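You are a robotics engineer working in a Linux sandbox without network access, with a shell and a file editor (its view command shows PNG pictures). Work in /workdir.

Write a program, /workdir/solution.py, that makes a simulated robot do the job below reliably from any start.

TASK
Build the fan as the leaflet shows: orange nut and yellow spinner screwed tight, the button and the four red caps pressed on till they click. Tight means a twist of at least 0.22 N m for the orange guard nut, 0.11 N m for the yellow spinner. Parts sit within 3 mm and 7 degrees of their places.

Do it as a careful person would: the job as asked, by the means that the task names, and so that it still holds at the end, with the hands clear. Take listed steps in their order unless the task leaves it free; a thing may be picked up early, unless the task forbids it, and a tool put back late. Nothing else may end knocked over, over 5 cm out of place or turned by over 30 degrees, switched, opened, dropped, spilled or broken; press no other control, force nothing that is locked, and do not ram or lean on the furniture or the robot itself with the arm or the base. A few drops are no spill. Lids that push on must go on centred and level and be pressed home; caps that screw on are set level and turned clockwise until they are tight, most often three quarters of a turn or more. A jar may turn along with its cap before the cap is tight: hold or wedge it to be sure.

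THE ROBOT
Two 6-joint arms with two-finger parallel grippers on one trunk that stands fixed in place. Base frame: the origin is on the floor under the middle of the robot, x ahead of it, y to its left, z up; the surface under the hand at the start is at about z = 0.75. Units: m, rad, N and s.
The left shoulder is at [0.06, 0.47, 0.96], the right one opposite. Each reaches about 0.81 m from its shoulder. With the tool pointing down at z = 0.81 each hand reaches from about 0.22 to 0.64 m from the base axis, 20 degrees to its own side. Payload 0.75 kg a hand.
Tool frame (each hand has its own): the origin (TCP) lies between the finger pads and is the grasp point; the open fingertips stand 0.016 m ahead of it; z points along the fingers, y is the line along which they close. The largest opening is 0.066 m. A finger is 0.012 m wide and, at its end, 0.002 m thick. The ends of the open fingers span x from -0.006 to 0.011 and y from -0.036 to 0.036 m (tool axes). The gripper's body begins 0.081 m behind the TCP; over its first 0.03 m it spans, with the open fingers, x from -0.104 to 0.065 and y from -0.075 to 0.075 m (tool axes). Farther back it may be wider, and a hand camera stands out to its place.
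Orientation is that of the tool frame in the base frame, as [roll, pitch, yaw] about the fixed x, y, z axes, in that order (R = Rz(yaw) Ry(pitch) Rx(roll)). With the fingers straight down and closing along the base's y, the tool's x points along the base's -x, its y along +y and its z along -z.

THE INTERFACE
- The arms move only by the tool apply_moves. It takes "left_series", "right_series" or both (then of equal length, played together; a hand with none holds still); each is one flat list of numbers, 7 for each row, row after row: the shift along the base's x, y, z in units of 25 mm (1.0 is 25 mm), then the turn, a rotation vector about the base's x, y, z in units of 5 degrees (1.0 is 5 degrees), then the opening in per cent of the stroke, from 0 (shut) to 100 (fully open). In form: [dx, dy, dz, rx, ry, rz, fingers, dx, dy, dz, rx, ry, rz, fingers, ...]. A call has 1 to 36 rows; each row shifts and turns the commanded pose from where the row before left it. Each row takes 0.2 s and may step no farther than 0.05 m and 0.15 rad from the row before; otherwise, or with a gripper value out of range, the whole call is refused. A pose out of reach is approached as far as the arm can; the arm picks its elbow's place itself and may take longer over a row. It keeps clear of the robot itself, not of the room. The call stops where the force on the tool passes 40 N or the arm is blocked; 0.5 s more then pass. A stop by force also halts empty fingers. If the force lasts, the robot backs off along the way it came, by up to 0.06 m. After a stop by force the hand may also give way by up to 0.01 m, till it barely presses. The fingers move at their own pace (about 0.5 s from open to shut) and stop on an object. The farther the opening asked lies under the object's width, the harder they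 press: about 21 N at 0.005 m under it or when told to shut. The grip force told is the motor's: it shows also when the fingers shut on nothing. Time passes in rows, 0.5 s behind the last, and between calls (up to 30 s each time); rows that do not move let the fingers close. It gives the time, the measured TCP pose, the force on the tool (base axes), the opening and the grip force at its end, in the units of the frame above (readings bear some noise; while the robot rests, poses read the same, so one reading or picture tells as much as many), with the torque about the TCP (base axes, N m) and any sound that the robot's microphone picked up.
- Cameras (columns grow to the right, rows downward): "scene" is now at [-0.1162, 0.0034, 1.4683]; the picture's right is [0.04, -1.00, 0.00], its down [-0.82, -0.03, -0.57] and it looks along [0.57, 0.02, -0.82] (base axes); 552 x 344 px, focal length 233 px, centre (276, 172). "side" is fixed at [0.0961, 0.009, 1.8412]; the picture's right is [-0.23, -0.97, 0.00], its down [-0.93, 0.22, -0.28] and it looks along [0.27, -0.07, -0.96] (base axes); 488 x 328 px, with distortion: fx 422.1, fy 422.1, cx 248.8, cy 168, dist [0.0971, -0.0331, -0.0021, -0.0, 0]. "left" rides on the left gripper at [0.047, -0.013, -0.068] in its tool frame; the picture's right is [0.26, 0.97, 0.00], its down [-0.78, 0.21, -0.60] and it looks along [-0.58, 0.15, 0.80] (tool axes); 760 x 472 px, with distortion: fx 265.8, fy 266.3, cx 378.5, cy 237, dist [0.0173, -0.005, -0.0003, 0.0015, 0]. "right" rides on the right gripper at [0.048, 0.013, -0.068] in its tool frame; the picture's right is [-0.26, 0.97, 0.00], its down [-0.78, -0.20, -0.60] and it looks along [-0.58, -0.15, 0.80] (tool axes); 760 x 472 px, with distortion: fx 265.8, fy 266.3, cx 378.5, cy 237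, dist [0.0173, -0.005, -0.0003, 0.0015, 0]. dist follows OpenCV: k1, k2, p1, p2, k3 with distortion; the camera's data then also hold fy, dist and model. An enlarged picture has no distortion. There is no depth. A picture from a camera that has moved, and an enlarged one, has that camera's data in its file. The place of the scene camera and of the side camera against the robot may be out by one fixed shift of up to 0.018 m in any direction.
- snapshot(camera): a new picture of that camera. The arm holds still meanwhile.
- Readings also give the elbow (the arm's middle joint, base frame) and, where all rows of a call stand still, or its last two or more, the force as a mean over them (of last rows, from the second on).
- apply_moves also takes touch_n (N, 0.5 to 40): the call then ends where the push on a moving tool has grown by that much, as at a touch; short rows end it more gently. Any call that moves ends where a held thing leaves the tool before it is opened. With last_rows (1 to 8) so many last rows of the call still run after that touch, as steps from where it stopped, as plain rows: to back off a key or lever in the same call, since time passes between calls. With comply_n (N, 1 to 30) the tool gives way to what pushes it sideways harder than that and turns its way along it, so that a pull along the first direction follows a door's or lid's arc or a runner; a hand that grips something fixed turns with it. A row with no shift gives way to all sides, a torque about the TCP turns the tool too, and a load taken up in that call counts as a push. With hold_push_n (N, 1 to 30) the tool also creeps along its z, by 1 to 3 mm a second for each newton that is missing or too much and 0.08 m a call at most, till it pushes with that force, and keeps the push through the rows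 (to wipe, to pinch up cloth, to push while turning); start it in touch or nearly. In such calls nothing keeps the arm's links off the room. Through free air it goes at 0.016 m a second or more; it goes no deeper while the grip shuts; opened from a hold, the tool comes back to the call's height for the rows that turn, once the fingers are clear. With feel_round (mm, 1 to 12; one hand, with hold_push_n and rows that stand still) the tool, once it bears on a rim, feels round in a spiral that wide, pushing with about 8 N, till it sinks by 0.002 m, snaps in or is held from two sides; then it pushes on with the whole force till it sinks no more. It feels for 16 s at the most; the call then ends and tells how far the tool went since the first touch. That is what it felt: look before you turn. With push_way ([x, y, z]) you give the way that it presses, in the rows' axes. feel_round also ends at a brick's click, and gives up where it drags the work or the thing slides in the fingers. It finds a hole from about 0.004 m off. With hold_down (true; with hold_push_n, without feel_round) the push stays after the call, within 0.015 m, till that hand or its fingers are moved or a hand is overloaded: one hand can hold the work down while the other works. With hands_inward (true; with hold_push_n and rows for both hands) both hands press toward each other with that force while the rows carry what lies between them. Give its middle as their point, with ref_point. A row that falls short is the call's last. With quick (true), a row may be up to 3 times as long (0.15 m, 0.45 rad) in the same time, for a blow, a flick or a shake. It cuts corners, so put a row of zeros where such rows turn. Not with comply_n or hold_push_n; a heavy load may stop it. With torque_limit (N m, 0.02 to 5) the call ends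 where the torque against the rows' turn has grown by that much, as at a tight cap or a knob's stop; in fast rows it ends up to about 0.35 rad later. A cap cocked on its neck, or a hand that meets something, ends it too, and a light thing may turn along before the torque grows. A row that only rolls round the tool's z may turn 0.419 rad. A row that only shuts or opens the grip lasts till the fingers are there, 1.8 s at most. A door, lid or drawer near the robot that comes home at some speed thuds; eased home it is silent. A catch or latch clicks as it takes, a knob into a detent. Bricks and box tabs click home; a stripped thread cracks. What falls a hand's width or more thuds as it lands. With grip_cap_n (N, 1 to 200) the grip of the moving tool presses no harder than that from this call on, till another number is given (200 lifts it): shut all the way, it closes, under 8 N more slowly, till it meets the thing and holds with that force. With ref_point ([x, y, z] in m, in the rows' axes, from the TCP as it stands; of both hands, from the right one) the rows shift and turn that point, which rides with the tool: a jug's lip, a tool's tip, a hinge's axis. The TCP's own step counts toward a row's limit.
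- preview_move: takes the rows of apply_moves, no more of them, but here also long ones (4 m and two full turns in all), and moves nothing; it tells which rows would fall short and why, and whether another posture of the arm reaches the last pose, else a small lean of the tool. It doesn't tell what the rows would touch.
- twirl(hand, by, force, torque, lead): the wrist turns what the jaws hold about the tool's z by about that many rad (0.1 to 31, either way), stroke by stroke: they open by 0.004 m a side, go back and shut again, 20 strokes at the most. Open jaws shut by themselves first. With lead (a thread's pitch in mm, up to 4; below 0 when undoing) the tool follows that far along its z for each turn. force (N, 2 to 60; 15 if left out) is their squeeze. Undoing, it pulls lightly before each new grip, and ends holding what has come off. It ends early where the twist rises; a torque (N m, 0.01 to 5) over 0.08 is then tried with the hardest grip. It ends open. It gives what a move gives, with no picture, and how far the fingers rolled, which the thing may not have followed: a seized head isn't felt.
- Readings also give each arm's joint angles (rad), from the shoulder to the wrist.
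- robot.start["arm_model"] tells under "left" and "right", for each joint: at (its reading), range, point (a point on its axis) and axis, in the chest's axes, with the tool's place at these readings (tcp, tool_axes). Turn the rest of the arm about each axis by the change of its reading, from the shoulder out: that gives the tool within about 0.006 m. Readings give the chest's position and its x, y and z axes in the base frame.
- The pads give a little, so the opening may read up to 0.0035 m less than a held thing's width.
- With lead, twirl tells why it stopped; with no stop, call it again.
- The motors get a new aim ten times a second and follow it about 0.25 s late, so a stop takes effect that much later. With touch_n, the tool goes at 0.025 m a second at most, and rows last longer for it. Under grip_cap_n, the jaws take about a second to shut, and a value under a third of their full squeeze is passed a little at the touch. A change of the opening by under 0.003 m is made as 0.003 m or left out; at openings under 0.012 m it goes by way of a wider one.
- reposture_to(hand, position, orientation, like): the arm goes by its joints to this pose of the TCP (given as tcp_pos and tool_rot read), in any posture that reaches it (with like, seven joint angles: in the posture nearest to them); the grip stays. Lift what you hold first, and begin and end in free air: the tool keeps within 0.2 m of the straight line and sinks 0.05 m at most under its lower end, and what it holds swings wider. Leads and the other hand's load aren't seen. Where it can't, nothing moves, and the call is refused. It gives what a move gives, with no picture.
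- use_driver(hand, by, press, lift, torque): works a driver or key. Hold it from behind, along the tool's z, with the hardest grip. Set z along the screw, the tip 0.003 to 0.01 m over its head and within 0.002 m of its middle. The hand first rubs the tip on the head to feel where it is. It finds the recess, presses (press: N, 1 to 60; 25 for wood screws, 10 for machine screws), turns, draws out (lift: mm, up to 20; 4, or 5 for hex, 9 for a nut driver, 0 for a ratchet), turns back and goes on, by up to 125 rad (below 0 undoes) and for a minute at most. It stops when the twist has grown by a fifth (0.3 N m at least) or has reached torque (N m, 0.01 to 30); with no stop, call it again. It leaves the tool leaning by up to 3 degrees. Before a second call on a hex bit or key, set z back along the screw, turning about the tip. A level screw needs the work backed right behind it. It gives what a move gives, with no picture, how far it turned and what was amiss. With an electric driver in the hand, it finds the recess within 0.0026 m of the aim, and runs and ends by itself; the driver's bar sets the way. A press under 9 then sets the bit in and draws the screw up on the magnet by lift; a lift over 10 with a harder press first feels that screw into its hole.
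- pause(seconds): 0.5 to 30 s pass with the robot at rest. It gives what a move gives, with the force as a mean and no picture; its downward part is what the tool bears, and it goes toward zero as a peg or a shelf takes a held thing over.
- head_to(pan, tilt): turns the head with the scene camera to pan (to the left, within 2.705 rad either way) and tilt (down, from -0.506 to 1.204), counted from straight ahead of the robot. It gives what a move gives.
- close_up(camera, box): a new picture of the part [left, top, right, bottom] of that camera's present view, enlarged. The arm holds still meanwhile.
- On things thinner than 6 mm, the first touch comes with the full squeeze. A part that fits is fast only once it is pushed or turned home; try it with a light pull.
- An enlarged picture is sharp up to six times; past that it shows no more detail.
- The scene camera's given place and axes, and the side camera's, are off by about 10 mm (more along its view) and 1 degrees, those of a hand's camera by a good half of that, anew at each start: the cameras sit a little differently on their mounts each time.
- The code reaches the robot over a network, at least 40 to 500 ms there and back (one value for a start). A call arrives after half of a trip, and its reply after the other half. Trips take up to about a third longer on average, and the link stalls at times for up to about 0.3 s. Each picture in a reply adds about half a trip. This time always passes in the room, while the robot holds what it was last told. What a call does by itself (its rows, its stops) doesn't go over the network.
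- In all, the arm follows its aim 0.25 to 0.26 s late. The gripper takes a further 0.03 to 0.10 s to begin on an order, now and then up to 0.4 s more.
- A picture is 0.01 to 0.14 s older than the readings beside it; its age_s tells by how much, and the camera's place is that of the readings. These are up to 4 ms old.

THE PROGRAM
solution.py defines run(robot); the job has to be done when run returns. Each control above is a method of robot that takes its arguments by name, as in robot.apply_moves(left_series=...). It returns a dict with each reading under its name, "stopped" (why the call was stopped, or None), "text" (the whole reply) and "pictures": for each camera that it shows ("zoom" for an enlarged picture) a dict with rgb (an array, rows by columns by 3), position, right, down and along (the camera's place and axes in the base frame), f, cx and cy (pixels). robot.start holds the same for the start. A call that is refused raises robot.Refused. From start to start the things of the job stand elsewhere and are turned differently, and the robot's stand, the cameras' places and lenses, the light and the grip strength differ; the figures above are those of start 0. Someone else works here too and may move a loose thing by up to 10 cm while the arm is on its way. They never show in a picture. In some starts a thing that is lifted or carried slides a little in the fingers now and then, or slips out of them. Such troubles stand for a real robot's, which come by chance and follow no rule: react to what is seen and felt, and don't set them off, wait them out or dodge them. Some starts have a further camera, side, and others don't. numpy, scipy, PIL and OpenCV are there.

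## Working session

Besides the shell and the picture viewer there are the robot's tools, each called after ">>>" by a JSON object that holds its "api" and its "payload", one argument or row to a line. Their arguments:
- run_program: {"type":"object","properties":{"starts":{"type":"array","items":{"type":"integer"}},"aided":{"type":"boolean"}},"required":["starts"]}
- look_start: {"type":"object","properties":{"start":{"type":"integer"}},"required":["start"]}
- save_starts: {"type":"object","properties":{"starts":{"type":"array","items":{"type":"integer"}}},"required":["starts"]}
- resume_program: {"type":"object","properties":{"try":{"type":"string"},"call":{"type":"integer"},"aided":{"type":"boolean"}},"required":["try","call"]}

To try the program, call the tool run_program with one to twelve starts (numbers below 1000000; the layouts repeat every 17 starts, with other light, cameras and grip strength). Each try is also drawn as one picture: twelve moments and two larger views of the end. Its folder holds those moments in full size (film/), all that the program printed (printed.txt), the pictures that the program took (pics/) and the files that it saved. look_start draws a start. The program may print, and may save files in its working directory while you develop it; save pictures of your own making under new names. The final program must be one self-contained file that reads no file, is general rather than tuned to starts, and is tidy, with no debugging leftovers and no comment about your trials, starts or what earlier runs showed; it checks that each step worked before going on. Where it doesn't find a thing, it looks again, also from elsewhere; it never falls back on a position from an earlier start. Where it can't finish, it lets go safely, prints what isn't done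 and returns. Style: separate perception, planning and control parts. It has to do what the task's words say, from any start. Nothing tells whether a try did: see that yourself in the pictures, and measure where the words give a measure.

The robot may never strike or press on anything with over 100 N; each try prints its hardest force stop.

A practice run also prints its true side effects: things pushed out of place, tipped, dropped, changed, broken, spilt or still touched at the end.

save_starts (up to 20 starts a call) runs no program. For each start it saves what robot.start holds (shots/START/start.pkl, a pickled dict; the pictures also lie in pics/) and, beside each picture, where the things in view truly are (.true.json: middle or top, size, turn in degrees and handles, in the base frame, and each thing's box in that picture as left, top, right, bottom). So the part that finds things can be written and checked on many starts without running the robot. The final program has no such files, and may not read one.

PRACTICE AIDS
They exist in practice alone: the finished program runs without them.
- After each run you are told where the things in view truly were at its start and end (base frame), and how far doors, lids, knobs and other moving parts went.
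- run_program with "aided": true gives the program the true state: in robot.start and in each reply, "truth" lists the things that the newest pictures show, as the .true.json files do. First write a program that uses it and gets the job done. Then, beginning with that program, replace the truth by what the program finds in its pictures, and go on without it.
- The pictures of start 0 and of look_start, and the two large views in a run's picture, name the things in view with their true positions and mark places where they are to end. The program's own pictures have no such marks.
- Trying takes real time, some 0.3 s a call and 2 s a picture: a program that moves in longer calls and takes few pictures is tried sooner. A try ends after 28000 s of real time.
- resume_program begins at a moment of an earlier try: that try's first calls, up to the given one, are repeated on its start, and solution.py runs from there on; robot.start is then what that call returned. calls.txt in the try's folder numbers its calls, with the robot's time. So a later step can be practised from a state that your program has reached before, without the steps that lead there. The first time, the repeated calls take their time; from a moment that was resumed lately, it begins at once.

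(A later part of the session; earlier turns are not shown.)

```bash
cd /workdir; cat src/h_room.py src/i_holds.py
```

```text
# ======================================================================================
# Planning: room for the hand, and routes
# ======================================================================================

AMPLE = 25 * MM             # more room than this is of no further use
FOREARM_RADIUS = 45 * MM
# A finger's sections from the palm to the tip: z, least and greatest x, and thickness.
FINGER_SECTIONS = np.array([(-81, -24, 26, 52), (-38, -21, 24, 46), (-24, -16, 16.4, 19.7), (16, -3, 9.5, 2.5)]) * MM
# The low and high corners of the camera and of the gripper's body, with y folded to its size.
HAND_BOXES = np.array([[(26, 0, -90), (72, 38, -52)], [(-104, 0, -200), (65, 75, -81)]]) * MM
HAND_CLOUD = np.vstack([cloud_of(finger_mesh(50 * MM), spacing=10 * MM)] + [
    np.stack(np.meshgrid(*np.linspace([low[0], -high[1], low[2]], high, 8).T), -1).reshape(-1, 3)
    for low, high in HAND_BOXES])


def surroundings(board):
    """Points on what stands around the board: the leaflet and the tub behind it, the furniture beside the table."""
    rise, y = np.meshgrid(np.arange(0, 0.28, 0.02), np.arange(-0.6, 0.6, 0.02))
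    behind = np.stack([BOARD_HALF[0] + 0.03 + 0.5 * rise, y, rise], -1).reshape(-1, 3)
    rise, x = np.meshgrid(np.arange(0, 0.13, 0.02), np.arange(-0.1, 0.3, 0.02))
    beside = np.stack([x, np.full_like(x, BOARD_HALF[1] + 0.18), rise], -1).reshape(-1, 3)
    return apply(board, np.vstack([behind, beside, beside * [1, -1, 1]]))


class Obstacles:
    """Everything that a hand has to keep clear of."""

    def __init__(self, world, walls=True):
        self.world = world
        self.tree = cKDTree(np.vstack([world.cloud()] + [surroundings(world.board)] * walls))
        self.high = self.tree.data[self.tree.data[:, 2] > BOARD_TOP + 0.07][::3]

    def hand_room(self, tool, opening):
        """The least distance from the hand to a thing."""
        points = (self.tree.data - tool[:3, 3]) @ tool[:3, :3]
        x, y, z = points[(points[:, 2] < FINGER_SECTIONS[-1, 0] + AMPLE) & (np.abs(points[:, 1]) < 0.11)].T
        y = np.abs(y)
        depth, back, front, thickness = FINGER_SECTIONS.T
        outside = [[np.maximum(np.interp(z, depth, back) - x, x - np.interp(z, depth, front)),
                    np.maximum(opening / 2 - y, y - opening / 2 - np.interp(z, depth, thickness)), z - depth[-1]]]
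        outside += [[np.maximum(low[k] - v, v - high[k]) for k, v in enumerate((x, y, z))] for low, high in HAND_BOXES]
        return float(np.sqrt((np.maximum(outside, 0) ** 2).sum(1).min(initial=AMPLE ** 2)))

    def floor_room(self, tool, opening):
        """How high the fingertips, or with a margin the rest of the hand, are above the board or the table."""
        depth, back, front, _ = FINGER_SECTIONS[-1]
        tips = [(x, y, depth) for x in (back, front) for y in (-opening / 2, opening / 2)]
        corners = [(x, y, high[2]) for low, high in HAND_BOXES for x in (low[0], high[0]) for y in (-high[1], high[1])]
        points = apply(tool, tips + corners)
        return float((points[:, 2] - self.world.floor(points) - np.repeat([0, 5 * MM], [4, 8])).min())

    def forearm_room(self, chain, tool):
        elbow, wrist = chain.joints(chain.solve(tool))
        points, bone = self.high - elbow, wrist - elbow
        aside = points - np.outer(np.clip(points @ bone / (bone @ bone), 0, 1), bone)
        return float(np.linalg.norm(aside, axis=1).min(initial=np.inf) - FOREARM_RADIUS)

    def room(self, chain, tool, opening, load=None):
        """The least room for an arm and for a load, given as points in the tool frame."""
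        rooms = [self.hand_room(tool, opening), self.floor_room(tool, opening), self.forearm_room(chain, tool)]
        if load is not None:
            points = apply(tool, load)
            rooms += [self.tree.query(points, distance_upper_bound=AMPLE)[0].min(), points[:, 2].min() - BOARD_TOP]
        return min(rooms)

    def crowding(self, tool, opening, chain=None):
        """A cost for a hand that works at a pose; infinite where it does not fit."""
        if self.floor_room(tool, opening) < 0.5 * MM or chain and self.forearm_room(chain, tool) < 10 * MM:
            return np.inf
        room = self.hand_room(tool, opening)
        return 3 * shortfall(room, 7 * MM) ** 2 if room > 1 * MM else np.inf


def rows_for(chain, start, end, speed):
    """How many rows a move between joint angles needs at a speed, 1 being the briskest."""
    step, turn = difference(chain.forward(end), chain.forward(start)), np.abs(end - start)
    return int(np.ceil(max(length(step[:3]) / 0.03, turn[:3].max() / 0.06, turn[3:].max() / 0.1,
                           length(step[3:]) / 0.11, 1e-3) / speed))


def line(chain, start, target, speed):
    """Joint angles along a straight line from joint angles to a pose."""
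    tool = chain.forward(start)
    step, count = difference(target, tool), rows_for(chain, start, chain.solve(target), speed)
    return [chain.solve(nudged(tool, step * k / count)) for k in range(1, count + 1)]


def arc(chain, start, target, speed):
    """Joint angles that change evenly from joint angles to those of a pose, gently at both ends."""
    end = chain.solve(target)
    count = rows_for(chain, start, end, speed) + 1
    while True:
        shares = np.interp(np.arange(count + 1), [0, 1, max(count - 1, 1), count], [0, 0.5, count - 1.4, count - 0.9])
        path = start + np.outer(shares / shares[-1], end - start)
        poses = [chain.forward(q) for q in path]
        steps = np.array([difference(a, b) for a, b in zip(poses, poses[1:])])
        if np.linalg.norm(steps[:, 3:], axis=1).max() < 0.125 and np.linalg.norm(steps[:, :3], axis=1).max() < 0.036:
            return list(path[1:])
        count += 2


def plan_route(chain, start, target, obstacles, opening, load=None, speed=1.0):
    """Joint angles from joint angles to a pose, over whatever is in the way; None if there is no way."""
    ends = [chain.forward(start), target]
    end_rooms = [obstacles.room(chain, end, opening, load) - 2 * MM for end in ends]

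    def clear(angles):
        tool = chain.forward(angles)
        near_ends = [room + 0.3 * length(tool[:3, 3] - end[:3, 3]) for room, end in zip(end_rooms, ends)]
        return obstacles.room(chain, tool, opening, load) >= min(20 * MM, *near_ends)

    for height in np.arange(min(end[2, 3] for end in ends), 1.16, 0.025):
        first, last = (chain.drawn_in(lifted(end, height - end[2, 3])) if end[2, 3] < height else None for end in ends)
        path = [start]
        if first is not None:
            path += line(chain, start, first, 0.7 * speed)
            path += path[-1:]
        path += arc(chain, path[-1], target if last is None else last, speed)
        if last is not None:
            path += path[-1:] + line(chain, path[-1], target, 0.7 * speed)
        if all(clear(b) and clear((a + b) / 2) for a, b in zip(path, path[1:])):
            return path[1:]
    return None

# ======================================================================================
# Planning: how to hold a part and where to take it
# ======================================================================================

FULL_OPENING = 66 * MM
LOOK_BACK = 55 * MM         # how far short of a part the hand stops to look at it
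HOVER = 12 * MM             # how high a part is held over its seat for the last look
STEEPEST = 38 * DEG         # how far the hand can lean just above the board
RELAY_COST = 3.0
LYING_COST = 12.0
YAWS = np.arange(24) * 15 * DEG


@dataclass
class Grip:
    """Where the pads take a part."""
    height: float
    width: float
    gap: float = 14 * MM    # how much wider the fingers open to pass it
    radius: float = 0.0     # how far from its axis

    @property
    def wide(self):
        return min(FULL_OPENING, self.width + self.gap)

    @property
    def loose(self):
        """The opening that just frees the part."""
        return self.width + 8 * MM


GRIPS = {FOOT: Grip(107 * MM, 27 * MM), REAR: Grip(36 * MM, 5 * MM, 23 * MM, 85.5 * MM),
         FRONT: Grip(51 * MM, 40 * MM), PROPELLER: Grip(24.5 * MM, 32.2 * MM), NUT: Grip(10 * MM, 47.7 * MM),
         SPINNER: Grip(12 * MM, 27 * MM), BUTTON: Grip(11 * MM, 22 * MM), CAP: Grip(12 * MM, 16 * MM)}


def hold_pose(kind, side, tilt, hand=1):
    """The tool's pose in a part's frame. A leaning hand holds nearer to its tips, which keeps them off the floor."""
    grip, rotation = GRIPS[kind], facing(side, tilt)
    pad = np.array([3.6, 0, 11 + 3 * np.sin(2 * tilt) ** 2]) * MM
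    return pose(grip.height * UP + hand * grip.radius * level(side + np.pi / 2) - rotation @ pad, rotation)


def likenesses(kind):
    """The turns about its axis that make no difference to a part's fit."""
    return turns_about_z(np.arange(4) * np.pi / 2 if kind in (REAR, FRONT) else YAWS)


@functools.cache
def holds_of(kind):
    """The tilts of the distinct ways to hold a part, and their poses by way and by likeness."""
    tilts = [0, 8, 15, 22, 28, 33, 38, 42] + [52, 58, 90, 135] * (kind in SMALL)
    ways = list(itertools.product(YAWS[:6] if kind in (REAR, FRONT) else [0.0],
                                  np.unique(np.outer(tilts, [DEG, -DEG])), (1, -1) if kind is REAR else (1,)))
    return np.array([way[1] for way in ways]), np.array([likenesses(kind) @ hold_pose(kind, *way) for way in ways])


def tilt_cost(tilts):
    steepness = (np.minimum(np.abs(tilts), 50 * DEG) / (30 * DEG)) ** 2
    return 0.5 * (steepness + steepness ** 2) * np.where(tilts < 0, 1.3, 1)


def add_crowding(costs, obstacles, tools, opening, chain=None):
    for index in zip(*np.nonzero(np.isfinite(costs))):
        costs[index] += obstacles.crowding(tools[index], opening, chain)
    return costs


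def pick_costs(chain, kind, tools, obstacles=None):
    """What it costs to take or leave a part at each of an array of tool poses."""
    costs = chain.strain(tools) + 0.2 * chain.strain(backed(tools, LOOK_BACK)) + 5 * tools[..., 2, 1] ** 2
    costs[tools[..., 2, 2] > -np.cos(48 * DEG)] = np.inf
    return add_crowding(costs, obstacles, tools, GRIPS[kind].wide, chain) if obstacles else costs


def seat_costs(chain, step, tools, obstacles=None):
    """What it costs to bring a part home with each of an array of tool poses."""
    costs = chain.strain(lifted(tools, step.over + HOVER)) + 0.2 * chain.strain(tools)
    costs[tools[..., 2, 2] > -np.cos(48 * DEG)] = np.inf
    return add_crowding(costs, obstacles, tools, GRIPS[step.kind].loose, chain) if obstacles else costs


@functools.cache
def seat_crowding(step):
    """The crowding of each of a part's holds at its seat, which is the same wherever the fan stands."""
    place = pose(WORK_PLACE)
    obstacles = Obstacles(World(place, None, []).before(step, place), walls=False)
    tools = place @ step.home @ holds_of(step.kind)[1]
    costs = np.where(tools[..., 2, 2] < -np.cos(48 * DEG), 0, np.inf)
    return add_crowding(costs, obstacles, tools, GRIPS[step.kind].loose)


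def seat_costs_by_way(chain, step, foot_place, obstacles=None):
    tilts, holds = holds_of(step.kind)
    costs = seat_costs(chain, step, foot_place @ step.home @ holds, obstacles)
    return (costs if obstacles else costs + seat_crowding(step)).min(1) + tilt_cost(tilts)


@dataclass
class Transfer:
    """A part to be taken by an arm with a hold; it goes to a spot on the board, or else to a step's seat."""
    cost: float
    side: str = None
    part: Part = None
    hold: np.ndarray = None
    spot: np.ndarray = None
    step: Step = None


NO_TRANSFER = Transfer(np.inf)


def cheapest(plans):
    return min([NO_TRANSFER, *plans], key=lambda plan: plan.cost)


def plan_fitting(chains, world, parts, step):
    """The best way to take one of these parts straight to its seat."""
    holds, obstacles, plans = holds_of(step.kind)[1], Obstacles(world), []
    for side, chain in chains.items():
        seats = seat_costs_by_way(chain, step, world.foot.place, obstacles)
        ways = np.flatnonzero(np.isfinite(seats))
        for part in parts if len(ways) else []:
            costs = pick_costs(chain, part.kind, part.place @ holds[ways], obstacles) + seats[ways, None]
            best = np.unravel_index(np.argmin(costs), costs.shape)
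            plans.append(Transfer(costs[best], side, part, holds[ways][best], step=step))
    return cheapest(plans)


def plan_seating(chain, world, step, held):
    """The turn about its axis with which a part in the hand is best brought home; None if there is none."""
    turns = likenesses(step.kind) if step.kind in (REAR, FRONT) else turns_about_z(np.arange(72) * 5 * DEG)
    tools = world.foot.place @ step.home @ turns @ inverse(held)
    costs = seat_costs(chain, step, tools, Obstacles(world))
    return turns[np.argmin(costs)] if np.isfinite(costs.min()) else None


def resting_pose(kind, tilt):
    """How a part that is held with a tilt is set down: upright, at a lean that it drops back from, or on its side."""
    if abs(tilt) > 70 * DEG:
        rotation = rot_y(np.sign(tilt) * np.pi / 2)
        return pose(kind.radius * UP - rotation[:, 2] * kind.height / 2, rotation)
    lean = np.sign(tilt) * max(0.0, abs(tilt) - STEEPEST)
    return pose(kind.radius * abs(np.sin(lean)) * UP, rot_y(lean))


def settled(spot):
    """Where a part ends up once it is let go at a spot."""
    return spot if tilt_of(spot) > 1 else lifted(righted(spot), BOARD_TOP - spot[2, 3])


def free_spots(kind, board, taken):
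    """Places on the board where a part can stand clear of these points, and what their nearness costs."""
    margin = [55 * MM, -61 * MM] if kind is FRONT else min(kind.radius, 40 * MM) + 15 * MM
    spots = apply(board, level_grid(np.zeros(3), BOARD_HALF - margin, 20 * MM).reshape(-1, 3))
    gaps = cKDTree(taken[:, :2]).query(spots[:, :2])[0] - kind.radius
    return spots[gaps > 15 * MM], 2 * shortfall(gaps[gaps > 15 * MM], 60 * MM) ** 2


class Prospect:
    """How a part could be taken on from one place or another once its turn has come, with the foot at a station."""

    def __init__(self, chains, world, part, station):
        steps = world.steps_for(part.kind)
        self.chains, self.kind = chains, part.kind
        self.world = world.before(steps[0], station).without(part)
        self.obstacles = Obstacles(self.world)
        self.seats = {side: np.min([seat_costs_by_way(chain, step, station) for step in steps], 0)
                      for side, chain in chains.items()}

    def cost(self, place, exact=True):
        """The cost of taking it to its seat if it stands, else of standing it up."""
        tilts, holds = holds_of(self.kind)
        best = np.inf
        for side, chain in self.chains.items():
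            after = self.seats[side] if tilt_of(place) < 1 else np.where(np.abs(tilts) < 70 * DEG, LYING_COST, np.inf)
            ways = np.isfinite(after)
            picks = pick_costs(chain, self.kind, place @ holds[ways], self.obstacles if exact else None)
            best = (picks + after[ways, None]).min(initial=best)
        return best


def relay_options(chain, side, part, picks, spots, spot_costs):
    """Ways for an arm to set a part down, costed as if nothing else stood near the spot."""
    tilts, holds = holds_of(part.kind)
    ways = np.flatnonzero(np.isfinite(picks.min(1)))
    if not len(ways):
        return
    chosen = holds[ways, np.argmin(picks[ways], 1)]
    tools = turns_about_z(YAWS) @ np.array([resting_pose(part.kind, tilts[way]) @ holds[way, 0] for way in ways])[:, None]
    way_costs = picks.min(1) + tilt_cost(tilts) + LYING_COST * (np.abs(tilts) > 70 * DEG)
    for spot, spot_cost in zip(spots, spot_costs):
        costs = pick_costs(chain, part.kind, shifted(tools, spot)) + way_costs[ways, None]
        for way, turn in zip(*np.unravel_index(np.argsort(costs, None)[:24:4], costs.shape)):
            place = shifted(tools[way, turn], spot) @ inverse(chosen[way])
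            yield Transfer(costs[way, turn] + spot_cost, side, part, chosen[way], place)


def plan_relay(chains, world, part, station, keep_clear=()):
    """The best way to set a part down so that it can be fitted when the foot is at a station."""
    kind, prospect, rest = part.kind, Prospect(chains, world, part, station), world.without(part)
    now, meanwhile = Obstacles(world), Obstacles(rest)
    spots, costs = free_spots(kind, world.board, np.vstack([rest.cloud(), prospect.world.cloud(), *keep_clear]))
    costs += np.linalg.norm(spots - part.place[:3, 3], axis=1) + [prospect.cost(pose(spot), False) for spot in spots]
    options = [plan for side, chain in chains.items() for plan in relay_options(
        chain, side, part, pick_costs(chain, kind, part.place @ holds_of(kind)[1], now), spots, costs)]
    plans = []
    for plan in sorted(options, key=lambda plan: plan.cost):
        if len(plans) == 20 or plan.cost >= cheapest(plans).cost:
            break
        plan.cost += meanwhile.crowding(plan.spot @ plan.hold, GRIPS[kind].wide, chains[plan.side])
        if np.isfinite(plan.cost):
            plan.cost += prospect.cost(settled(plan.spot)) - min(prospect.cost(settled(plan.spot), False), LYING_COST)
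            plans += [plan] * bool(np.isfinite(plan.cost))
    return cheapest(plans)


def plan_fetching(chains, world, part, station, keep_clear=()):
    """A relay for a part, or else for one that stands in the way of the hand that would take it."""
    plan = plan_relay(chains, world, part, station, keep_clear)
    if plan.part:
        return plan
    plan = plan_relay(chains, World(world.board, world.foot, [part], world.fitted), part, station, keep_clear)
    if not plan.part:
        return plan
    tool = part.place @ plan.hold
    hand = apply(tool, HAND_CLOUD)
    for other in sorted(world.without(part).loose, key=lambda other: length((other.place - part.place)[:3, 3])):
        if Obstacles(World(world.board, other, []), walls=False).hand_room(tool, GRIPS[part.kind].wide) < 5 * MM:
            low = hand[hand[:, 2] < BOARD_TOP + other.kind.height]
            plan = plan_relay(chains, world, other, station, [low, *keep_clear])
            if plan.part:
                return plan
    return NO_TRANSFER
```

```bash
cd /workdir; cat src/j_station.py src/k_arm.py; cat dev/off.py dev/plan1.py
```

```text
# ======================================================================================
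# Planning: where to build the fan
# ======================================================================================

EDGE_MARGIN = 68 * MM       # how far inside the board's edge the shaft has to stay
SCREW_LOOK = 25 * MM        # how high over its grip the hand looks at a part that it is going to screw on


def screwing_pose(step, foot_place):
    """The tool's place for screwing a part on: right over it, with the fingertips clear of what it comes down on."""
    return apply(foot_place, step.home[:3, 3] + (6.5 * MM + FINGER_SECTIONS[-1, 0]) * UP)


def screwing_cost(chain, step, foot_place):
    point = screwing_pose(step, foot_place)
    tool = pose(point, facing(heading(point - chain.shoulder)))
    return float(chain.strain(tool) + chain.strain(lifted(tool, SCREW_LOOK)))


def waypoints(start, end, count):
    return [nudged(start, difference(end, start) * share) for share in np.linspace(0, 1, count)]


def stands_at(world, station):
    motion = difference(station, world.foot.place)
    return length(motion[:3]) < 8 * MM and length(motion[3:]) < 5 * DEG


def lane_to(world, station):
    """Points that the foot's sole sweeps on its way to a station."""
    sole = FOOT.cloud[FOOT.cloud[:, 2] < 6 * MM][::8]
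    return np.vstack([apply(place, sole) for place in waypoints(world.foot.place, station, 6)])


def in_the_way(world, station):
    if stands_at(world, station):
        return []
    lane = cKDTree(lane_to(world, station)[:, :2])
    return [part for part in world.loose if lane.query(part.place[:2, 3])[0] < part.kind.radius + 15 * MM]


def station_cost(chains, world, station, picks):
    """An estimate of what it costs to do the steps that are left with the foot at a station."""
    steps = world.steps_left
    cost = sum(min(screwing_cost(chain, step, station) for chain in chains.values()) for step in steps if step.twist)
    blocking, unused = in_the_way(world, station) if np.isfinite(cost) else [], list(world.loose)
    for step in steps:
        if not np.isfinite(cost):
            break
        seats, options = {side: seat_costs_by_way(chain, step, station) for side, chain in chains.items()}, {}
        for part in (part for part in unused if part.kind is step.kind):
            fetcher = min(chains, key=lambda side: length(part.place[:3, 3] - chains[side].shoulder))
            relays = [seats[side].min() + RELAY_COST * (1 + 2 * (side != fetcher) + (part.kind not in SMALL))
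                      for side in chains]
            overhung = length((part.place - station)[:2, 3]) < 0.14 + part.kind.radius / 2 and step not in STEPS[:2]
            direct = [] if overhung or part in blocking else [(picks[side, part] + seats[side]).min() for side in chains]
            options[part] = min(relays + direct)
        part = min(options, key=options.get)
        cost += options[part]
        unused.remove(part)
    motion = difference(station, world.foot.place)
    return cost + RELAY_COST * (not stands_at(world, station)) + 6 * length(motion[:3]) + 2 * length(motion[3:])


def likely_stations(chains, world):
    """Places for the foot that promise well, with the estimates of their costs; its present place comes first."""
    obstacles = Obstacles(World(world.board, Part(FOOT, lifted(world.foot.place, -1.0)), world.loose))
    picks = {(side, part): pick_costs(chain, part.kind, part.place @ holds_of(part.kind)[1], obstacles).min(1)
             for side, chain in chains.items() for part in world.loose}
    here, reach = world.foot.place, BOARD_HALF - EDGE_MARGIN
    grid = np.stack(np.meshgrid(np.linspace(-1, 1, 13), np.linspace(-1, 1, 45), [0]), -1).reshape(-1, 3)
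    points = [point for point in apply(world.board, grid * np.r_[reach, 0]) if length(point - here[:3, 3]) < 0.3]
    stations = [pose(point, rot_z(heading(here[:3, 0]) + turn * 18 * DEG)) for point in points for turn in range(-2, 3)]
    costs = [station_cost(chains, world, station, picks) for station in stations]
    likely = [(station_cost(chains, world, here, picks), here)]
    for index in np.argsort(costs):
        if all(length(difference(stations[index], other) * [1, 1, 1, 0, 0, 0.05]) > 35 * MM for _, other in likely[1:]):
            likely.append((costs[index], stations[index]))
    return [(cost, station) for cost, station in likely[:9] if np.isfinite(cost)]


def handle_of(world):
    """The part by which the fan can be drawn along, if there is one."""
    last = world.fan[-1]
    return world.foot if last.kind in (FOOT, BUTTON, REAR) else last if last.kind in (NUT, SPINNER) else None


def plan_drag(chains, world, station):
    """How to draw the fan to a station, or else as far towards it as one hold allows."""
    handle = handle_of(world)
    kind, (tilts, holds) = handle.kind, holds_of(handle.kind)
    obstacles, here = Obstacles(world), world.foot.place
    tools = handle.place @ holds
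    starts = {side: pick_costs(chain, kind, tools, obstacles) + tilt_cost(tilts)[:, None]
              for side, chain in chains.items()}
    for share in (1.0, 0.7, 0.5, 0.3):
        motion, plans = nudged(here, difference(station, here) * share) @ inverse(here), []
        for side, chain in chains.items():
            costs = starts[side] + chain.strain(lifted(motion @ tools, 25 * MM)) + chain.strain(lifted(tools, 25 * MM))
            costs[np.abs(chain.solve(motion @ tools) - chain.solve(tools)).max(-1) > 2] = np.inf
            best = np.unravel_index(np.argmin(costs), costs.shape)
            plans.append(Transfer(costs[best], side, handle, holds[best], motion @ handle.place))
        if cheapest(plans).part:
            return cheapest(plans)
    return NO_TRANSFER


def plan_clearing(chains, world, station):
    """A relay for a part that is in the foot's way or hard to fit from where it is; none when nothing is left."""
    blocking, lane = in_the_way(world, station), [lane_to(world, station)]
    for part in sorted(world.loose, key=lambda part: part.kind.radius):
        cost = np.inf if part in blocking else Prospect(chains, world, part, station).cost(part.place)
        if cost > RELAY_COST:
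            plan = (plan_relay if np.isfinite(cost) else plan_fetching)(chains, world, part, station, lane)
            if plan.cost + 1 < cost:
                return plan
    return NO_TRANSFER


def plan_next(chains, world, station):
    """The next transfer of the job. Parts are laid out before the rear guard goes on and before the fan is moved."""
    step, there = world.steps_left[0], stands_at(world, station)
    parts = [part for part in world.loose if part.kind is step.kind]
    fitting = plan_fitting(chains, world, parts, step)
    if step.kind is BUTTON and fitting.cost < 2.5:
        return fitting
    if step.kind is REAR or not there:
        plan = plan_clearing(chains, world, station)
        if plan.part:
            return plan
    if not there:
        return NO_TRANSFER if in_the_way(world, station) else plan_drag(chains, world, station)
    return fitting if fitting.part else cheapest(plan_fetching(chains, world, part, station) for part in parts)


def rehearse(chains, world, station, limit):
    """Plans the rest of the job on a copy of the world. Gives its cost, in which steps left undone weigh heavily."""
    world, cost = world.copy(), 0.0
    while world.steps_left and cost < limit:
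        plan = plan_next(chains, world, station)
        if not plan.part:
            break
        if plan.step:
            world.fit(plan.part, plan.step)
        elif plan.part in world.fan:
            world.move_fan(plan.spot @ inverse(plan.part.place))
        else:
            plan.part.place = settled(plan.spot)
        cost += plan.cost if plan.step else RELAY_COST + plan.cost / 2
    return cost + 100 * len(world.steps_left)


def plan_station(chains, world):
    """Where the foot should stand for the rest of the job, which may be where it is."""
    best, least = world.foot.place, np.inf
    for estimate, station in likely_stations(chains, world) if handle_of(world) else []:
        if estimate + 4 < least:
            cost = rehearse(chains, world, station, min(least, 100))
            if cost < least:
                best, least = station, cost
    return best
# ======================================================================================
# Control: the arms
# ======================================================================================

FULL_OPENING = 66 * MM
SLACK = np.array([5, 11, 5, 3.5, 3, 5]) * 1e-3      # how far friction lets each joint trail its aim
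SAG = np.array([0, -11, -13, 0, 0, 0]) * 1e-3        # how far each joint's aim lies from it under the arm's weight
READING_NOISE = np.repeat([0.07 * MM, 1.2e-3], 3)
JOINT_NOISE = 0.5e-3
ROW_UNITS = np.repeat([25 * MM, 5 * DEG], 3)
MOST_ROWS = 36


class Setback(Exception):
    """A step did not go as planned; the caller may look again and retry."""


class Arm:
    """Moves one hand. Poses given to it and by it are true ones: the readings with their errors taken out."""

    def __init__(self, link, side):
        self.link, self.side = link, side
        self.chain = Chain(link.readings, side)
        self.offsets = np.zeros(6)          # true less read joint angles
        self.lead = np.zeros(6)             # by how much each joint's aim is thought to be ahead of it
        self.fingers = self.opening
        self.aim, self.aim_known = self.chain.forward(self.read_angles() + SAG), False

    def reading(self, name):
        return self.link.readings[f"{self.side}_{name}"]

    def read_angles(self):
        """The joint readings, made finer by the tool's readings."""
        coarse = self.chain.signs * np.array(self.reading("joint angles"))[Chain.MOVING]
        tool = pose(self.reading("tcp_pos"), Rotation.from_euler("xyz", self.reading("tool_rot")).as_matrix())
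        slope = self.chain.jacobian(coarse) / READING_NOISE[:, None]
        miss = difference(tool, self.chain.forward(coarse)) / READING_NOISE
        return coarse + np.linalg.solve(slope.T @ slope + np.eye(6) / JOINT_NOISE ** 2, slope.T @ miss)

    @property
    def angles(self):
        return self.read_angles() + self.offsets

    @property
    def tool(self):
        return self.chain.forward(self.angles)

    @property
    def opening(self):
        return self.reading("opening")

    def send(self, steps, **options):
        """Plays steps of the aimed pose, one to a row, and gives the reply."""
        percent = float(np.clip(100 * self.fingers / FULL_OPENING, 0, 100))
        series = [float(x) for step in steps for x in (*(step / ROW_UNITS), percent)]
        reply = self.link.call("apply_moves", **{self.side + "_series": series}, **options)
        for step in steps:
            self.aim = nudged(self.aim, step)
        if reply["stopped"] or "out of reach" in reply["text"] or "hold_push_n" in options:
            self.aim, self.aim_known = self.chain.forward(self.read_angles() + SAG), False
            self.lead = np.zeros(6)
        return reply

    def learn_aim(self):
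        """Sets the aimed pose outright, so that it is known exactly. The hand has to be in free air."""
        if not self.aim_known:
            self.link.call("reposture_to", hand=self.side, position=self.aim[:3, 3].tolist(),
                           orientation=Rotation.from_matrix(self.aim[:3, :3]).as_euler("xyz").tolist(),
                           like=list(self.reading("joint angles")))
            self.aim_known = True

    def follow(self, path, **options):
        """Runs through joint angles, one set to a row, leading each joint by its friction."""
        for first in range(0, len(path), MOST_ROWS):
            previous, lead = self.angles, self.lead
            aims = [self.chain.solve(self.aim)]
            ahead = aims[0] - previous - lead
            for angles in path[first:first + MOST_ROWS]:
                lead = np.clip(lead + 4 * (angles - previous), -SLACK, SLACK)
                aims.append(angles + lead + ahead)
                previous = angles
            poses = [self.chain.forward(aim) for aim in aims]
            self.lead = lead
            reply = self.send([difference(b, a) for a, b in zip(poses, poses[1:])], **options)
            if reply["stopped"] or "out of reach" in reply["text"]:
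                if "touch_n" in options:
                    return reply
                raise Setback(f"the {self.side} arm stopped: {reply['stopped'] or 'out of reach'}")
        return reply

    def roll(self, angle, **options):
        """Turns the last joint alone."""
        count = int(np.ceil(abs(angle) / 0.4))
        return self.send([np.r_[0, 0, 0, self.aim[:3, 2] * angle / count]] * count, **options)

    def rows_for(self, start, end, speed):
        """How many rows a move between joint angles needs at a speed, 1 being the briskest."""
        step = difference(self.chain.forward(end), self.chain.forward(start))
        turn = np.abs(end - start)
        return int(np.ceil(max(length(step[:3]) / 0.03, turn[:3].max() / 0.06, turn[3:].max() / 0.1,
                               length(step[3:]) / 0.11, 1e-3) / speed))

    def line(self, start, target, speed):
        """Joint angles along a straight line from joint angles to a pose."""
        tool = self.chain.forward(start)
        step, count = difference(target, tool), self.rows_for(start, self.chain.solve(target), speed)
        return [self.chain.solve(nudged(tool, step * k / count)) for k in range(1, count + 1)]

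    def arc(self, start, target, speed):
        """Joint angles that change evenly from joint angles to those of a pose."""
        end = self.chain.solve(target)
        count = self.rows_for(start, end, speed) + 1
        while True:
            shares = np.interp(np.arange(count + 1), [0, 1, max(count - 1, 1), count], [0, 0.5, count - 1.5, count - 1])
            path = start + np.outer(shares / shares[-1], end - start)
            poses = [self.chain.forward(q) for q in path]
            if all(length(difference(a, b)[3:]) < 0.125 for a, b in zip(poses, poses[1:])):
                return list(path[1:])
            count += 2

    def move(self, target, speed=0.5, **options):
        return self.follow(self.line(self.angles, target, speed), **options)

    def nudge(self, step, **options):
        """Shifts the aimed pose by a small step, whatever the hand has reached."""
        before = self.angles
        asked = self.chain.solve(nudged(self.tool, step)) - before
        count = int(np.ceil(max(length(step[:3]) / 0.01, length(step[3:]) / 0.05, 1e-3)))
        reply = self.send([step / count] * count, **options)
        self.lead = np.clip(self.lead + asked - (self.angles - before), -SLACK, SLACK)
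        return reply

    def settle(self, target, sideways=0.6 * MM, upright=2 * MM, turn=0.5 * DEG, point=np.zeros(3), tries=10):
        """Creeps to a pose until a point that rides with the tool is where it should be."""
        for _ in range(tries):
            tool = self.tool
            miss, twist = apply(target, point) - apply(tool, point), difference(target, tool)[3:]
            if length(miss[:2]) < sideways and abs(miss[2]) < upright and length(twist) < turn:
                return True
            twist = 0.7 * twist * (length(twist) > 0.7 * turn)
            self.nudge(np.r_[miss * [0.9, 0.9, 0.7] - np.cross(twist, tool[:3, :3] @ point), twist])
        return False

    def creep(self, target, point=np.zeros(3), way=-UP, steered=np.inf, press=9 * MM):
        """Steps along a way to a pose, keeping a point that rides with the tool on its line.

        It steers for the given distance only, and ends early where the hand has fallen behind its aim
        by press. Gives the distance that is left.
        """
        behind, first = 0.0, apply(self.tool, point)
        while True:
            tool = self.tool
            here = apply(tool, point)
            miss, twist = apply(target, point) - here, difference(target, tool)[3:]
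            left = miss @ way
            if left < 0.8 * MM or behind > press:
                return left
            forward = np.clip(0.7 * left, 1.2 * MM, 4 * MM)
            step = np.r_[forward * way, 0, 0, 0]
            if (here - first) @ way < steered:
                twist = 0.5 * twist * (np.abs(twist) > np.array([0.5, 0.5, 0.15]) * DEG)
                step += np.r_[0.6 * (miss - left * way) - np.cross(twist, here - tool[:3, 3]), twist]
            self.nudge(step)
            behind = max(0.0, behind + forward - (apply(self.tool, point) - here) @ way)

    def relax(self):
        """Takes the lead off the joints, so that the hand rests where it is."""
        eased = self.chain.forward(self.chain.solve(self.aim) - self.lead)
        self.lead = np.zeros(6)
        self.send([difference(eased, self.aim)])

    def set_fingers(self, opening, **options):
        self.fingers = opening
        return self.send([np.zeros(6)] * 2, **options)


class Link:
    """Passes calls to the robot and keeps its newest readings."""

    def __init__(self, robot):
        self.robot, self.readings = robot, robot.start

    def call(self, name, **arguments):
        reply = getattr(self.robot, name)(**arguments)
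        if "left_tcp_pos" in reply:
            self.readings = reply
        return reply


import sys,pickle,glob,json,os,time
for f in sorted(glob.glob('/workdir/src/[a-z]_*.py')):
    exec(compile(open(f).read(),f,'exec'))
np.set_printoptions(precision=3,suppress=True,linewidth=200)
def draw(view,items,scale=1):
    im=np.clip(view.rgb,0,255).astype(np.uint8)[:,:,::-1].copy()
    im=cv2.resize(im,None,fx=scale,fy=scale,interpolation=cv2.INTER_CUBIC)
    for px,col in items:
        for p in px:
            if np.abs(p).max()<5000: cv2.circle(im,tuple(np.round(((p+.5)*scale-.5)*16).astype(int).tolist()),14,col,-1,cv2.LINE_AA,4)
    return im
def montage(ims,cols,out='/workdir/tmp/m.png',scale=1):
    ims=[cv2.resize(i,None,fx=scale,fy=scale,interpolation=cv2.INTER_AREA) for i in ims]
    H=max(i.shape[0] for i in ims); W=max(i.shape[1] for i in ims); rows=(len(ims)+cols-1)//cols
    M=np.zeros((rows*H,cols*W,3),np.uint8)
    for k,i in enumerate(ims): M[k//cols*H:k//cols*H+i.shape[0],k%cols*W:k%cols*W+i.shape[1]]=i
    cv2.imwrite(out,M)
def load_views(run,gains):
    st,log=pickle.load(open(run+'/log.pkl','rb')); out=[]; last=st; 
    for n,k,r in log:
        if n=='snapshot': out.append(dict(cam=k['camera'],read=last,views=[View(r['pictures'][k['camera']],gains[k['camera']])]))
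        elif n=='close_up' and out: out[-1]['views'].append(View(r['pictures']['zoom'],gains[k['camera']]))
        else: last=r
    return st,out
def mat_gains(st,B):
    G={}
    for c in ('left','right','scene'):
        v=View(st['pictures'][c]); g=np.mgrid[-.13:.13:30j,-.37:.37:70j].reshape(2,-1).T
        px=v.project(apply(inverse(v.told),np.c_[g+B[:2],np.full(len(g),.757)])); px=px[v.inside(px)]
        col=v.colours(px[None])[0]; col=col[col.mean(1)>55]; G[c]=MAT_COLOUR/np.median(col,0)
    return G

def truth(k):
    T={}
    for f in sorted(glob.glob(f'/workdir/shots/{k}/pics/*.true.json')):
        D={}
        for t in json.load(open(f))['things']: D.setdefault(t['name'],[]).append(t)
        for n in D:
            if len(D[n])>len(T.get(n,[])): T[n]=D[n]
    return T
def shaft(t):
    a=(t['yaw']-90)*DEG; return np.array(t['centre'])-level(a)*0.0293,a
exec(open('/workdir/dev/off.py').read())
NAMES={'rear guard':(REAR,0),'front guard':(FRONT,0),'blue propeller':(PROPELLER,0),'black push button':(BUTTON,0),'orange guard nut':(NUT,0),'yellow spinner':(SPINNER,0),'red guard cap':(CAP,0)}
def world_of(k,rng):
    T={}
    for j in (k+34,k+17,k):
        for n,v in truth(j).items():
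            if len(v)>=len(T.get(n,[])): T[n]=v
    c,a=shaft(T['fan foot with motor'][0]); b=T['fan parts board'][0]['centre']
    W=World(pose([b[0],b[1],BOARD_TOP]),Part(FOOT,pose([c[0],c[1],BOARD_TOP],rot_z(a))),[])
    for n,(kind,_) in NAMES.items():
        for t in T[n]:
            p=np.array([*t['centre'][:2],0.]); p[2]=W.floor(p); P=pose(p,rot_z((t['yaw'] or 0)*DEG if kind.period else 0))
            if kind is CAP and t['centre'][2]<.7585: P=pose(p,rot_z(rng.uniform(0,6.3)))@resting_pose(CAP,np.pi/2)
            W.loose.append(Part(kind,P))
    return W
def desc(p,ch):
    T=p.part.place@p.hold
    return '%s:%s t%.0f c%.1f'%(p.part.kind.name[:5],p.side[0],angle_between(p.hold[:3,2],-UP)/DEG*np.sign(-p.hold[2,0]+1e-9),p.cost)+('' if p.spot is None else '->(%.0f,%.0f)%s'%(*(p.spot[:2,3]*1e3),'L' if tilt_of(p.spot)>1 else ''))
def dry(k,seed=0):
    rng=np.random.default_rng(seed+k); W=world_of(k,rng); st=pickle.load(open(f'shots/{k}/start.pkl','rb')); ch={h:Chain(st,h) for h in ('left','right')}; out=[]
    S=plan_station(ch,W); d=difference(S,W.foot.place); out.append('S(%.0f,%.0f d%.0f a%.0f L%.0f R%.0f)'%(*(S[:2,3]*1e3),length(d[:3])*1e3,d[5]/DEG,*[length((S[:3,3]-c.shoulder)[:2])*1e3 for c in ch.values()]))
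    for _ in range(25):
        if not W.steps_left: break
        p=plan_next(ch,W,S)
        if not p.part: out.append('FAIL '+W.steps_left[0].kind.name); break
        out.append(desc(p,ch))
        if p.step: W.fit(p.part,p.step)
        elif p.part in W.fan: W.move_fan(p.spot@inverse(p.part.place))
        else: p.part.place=settled(p.spot)
    return out
if __name__=='__main__':
    for k in map(int,sys.argv[1:]):
        t=time.time(); o=dry(k); print(k,'%.0fs'%(time.time()-t),' '.join(o),flush=True)
```

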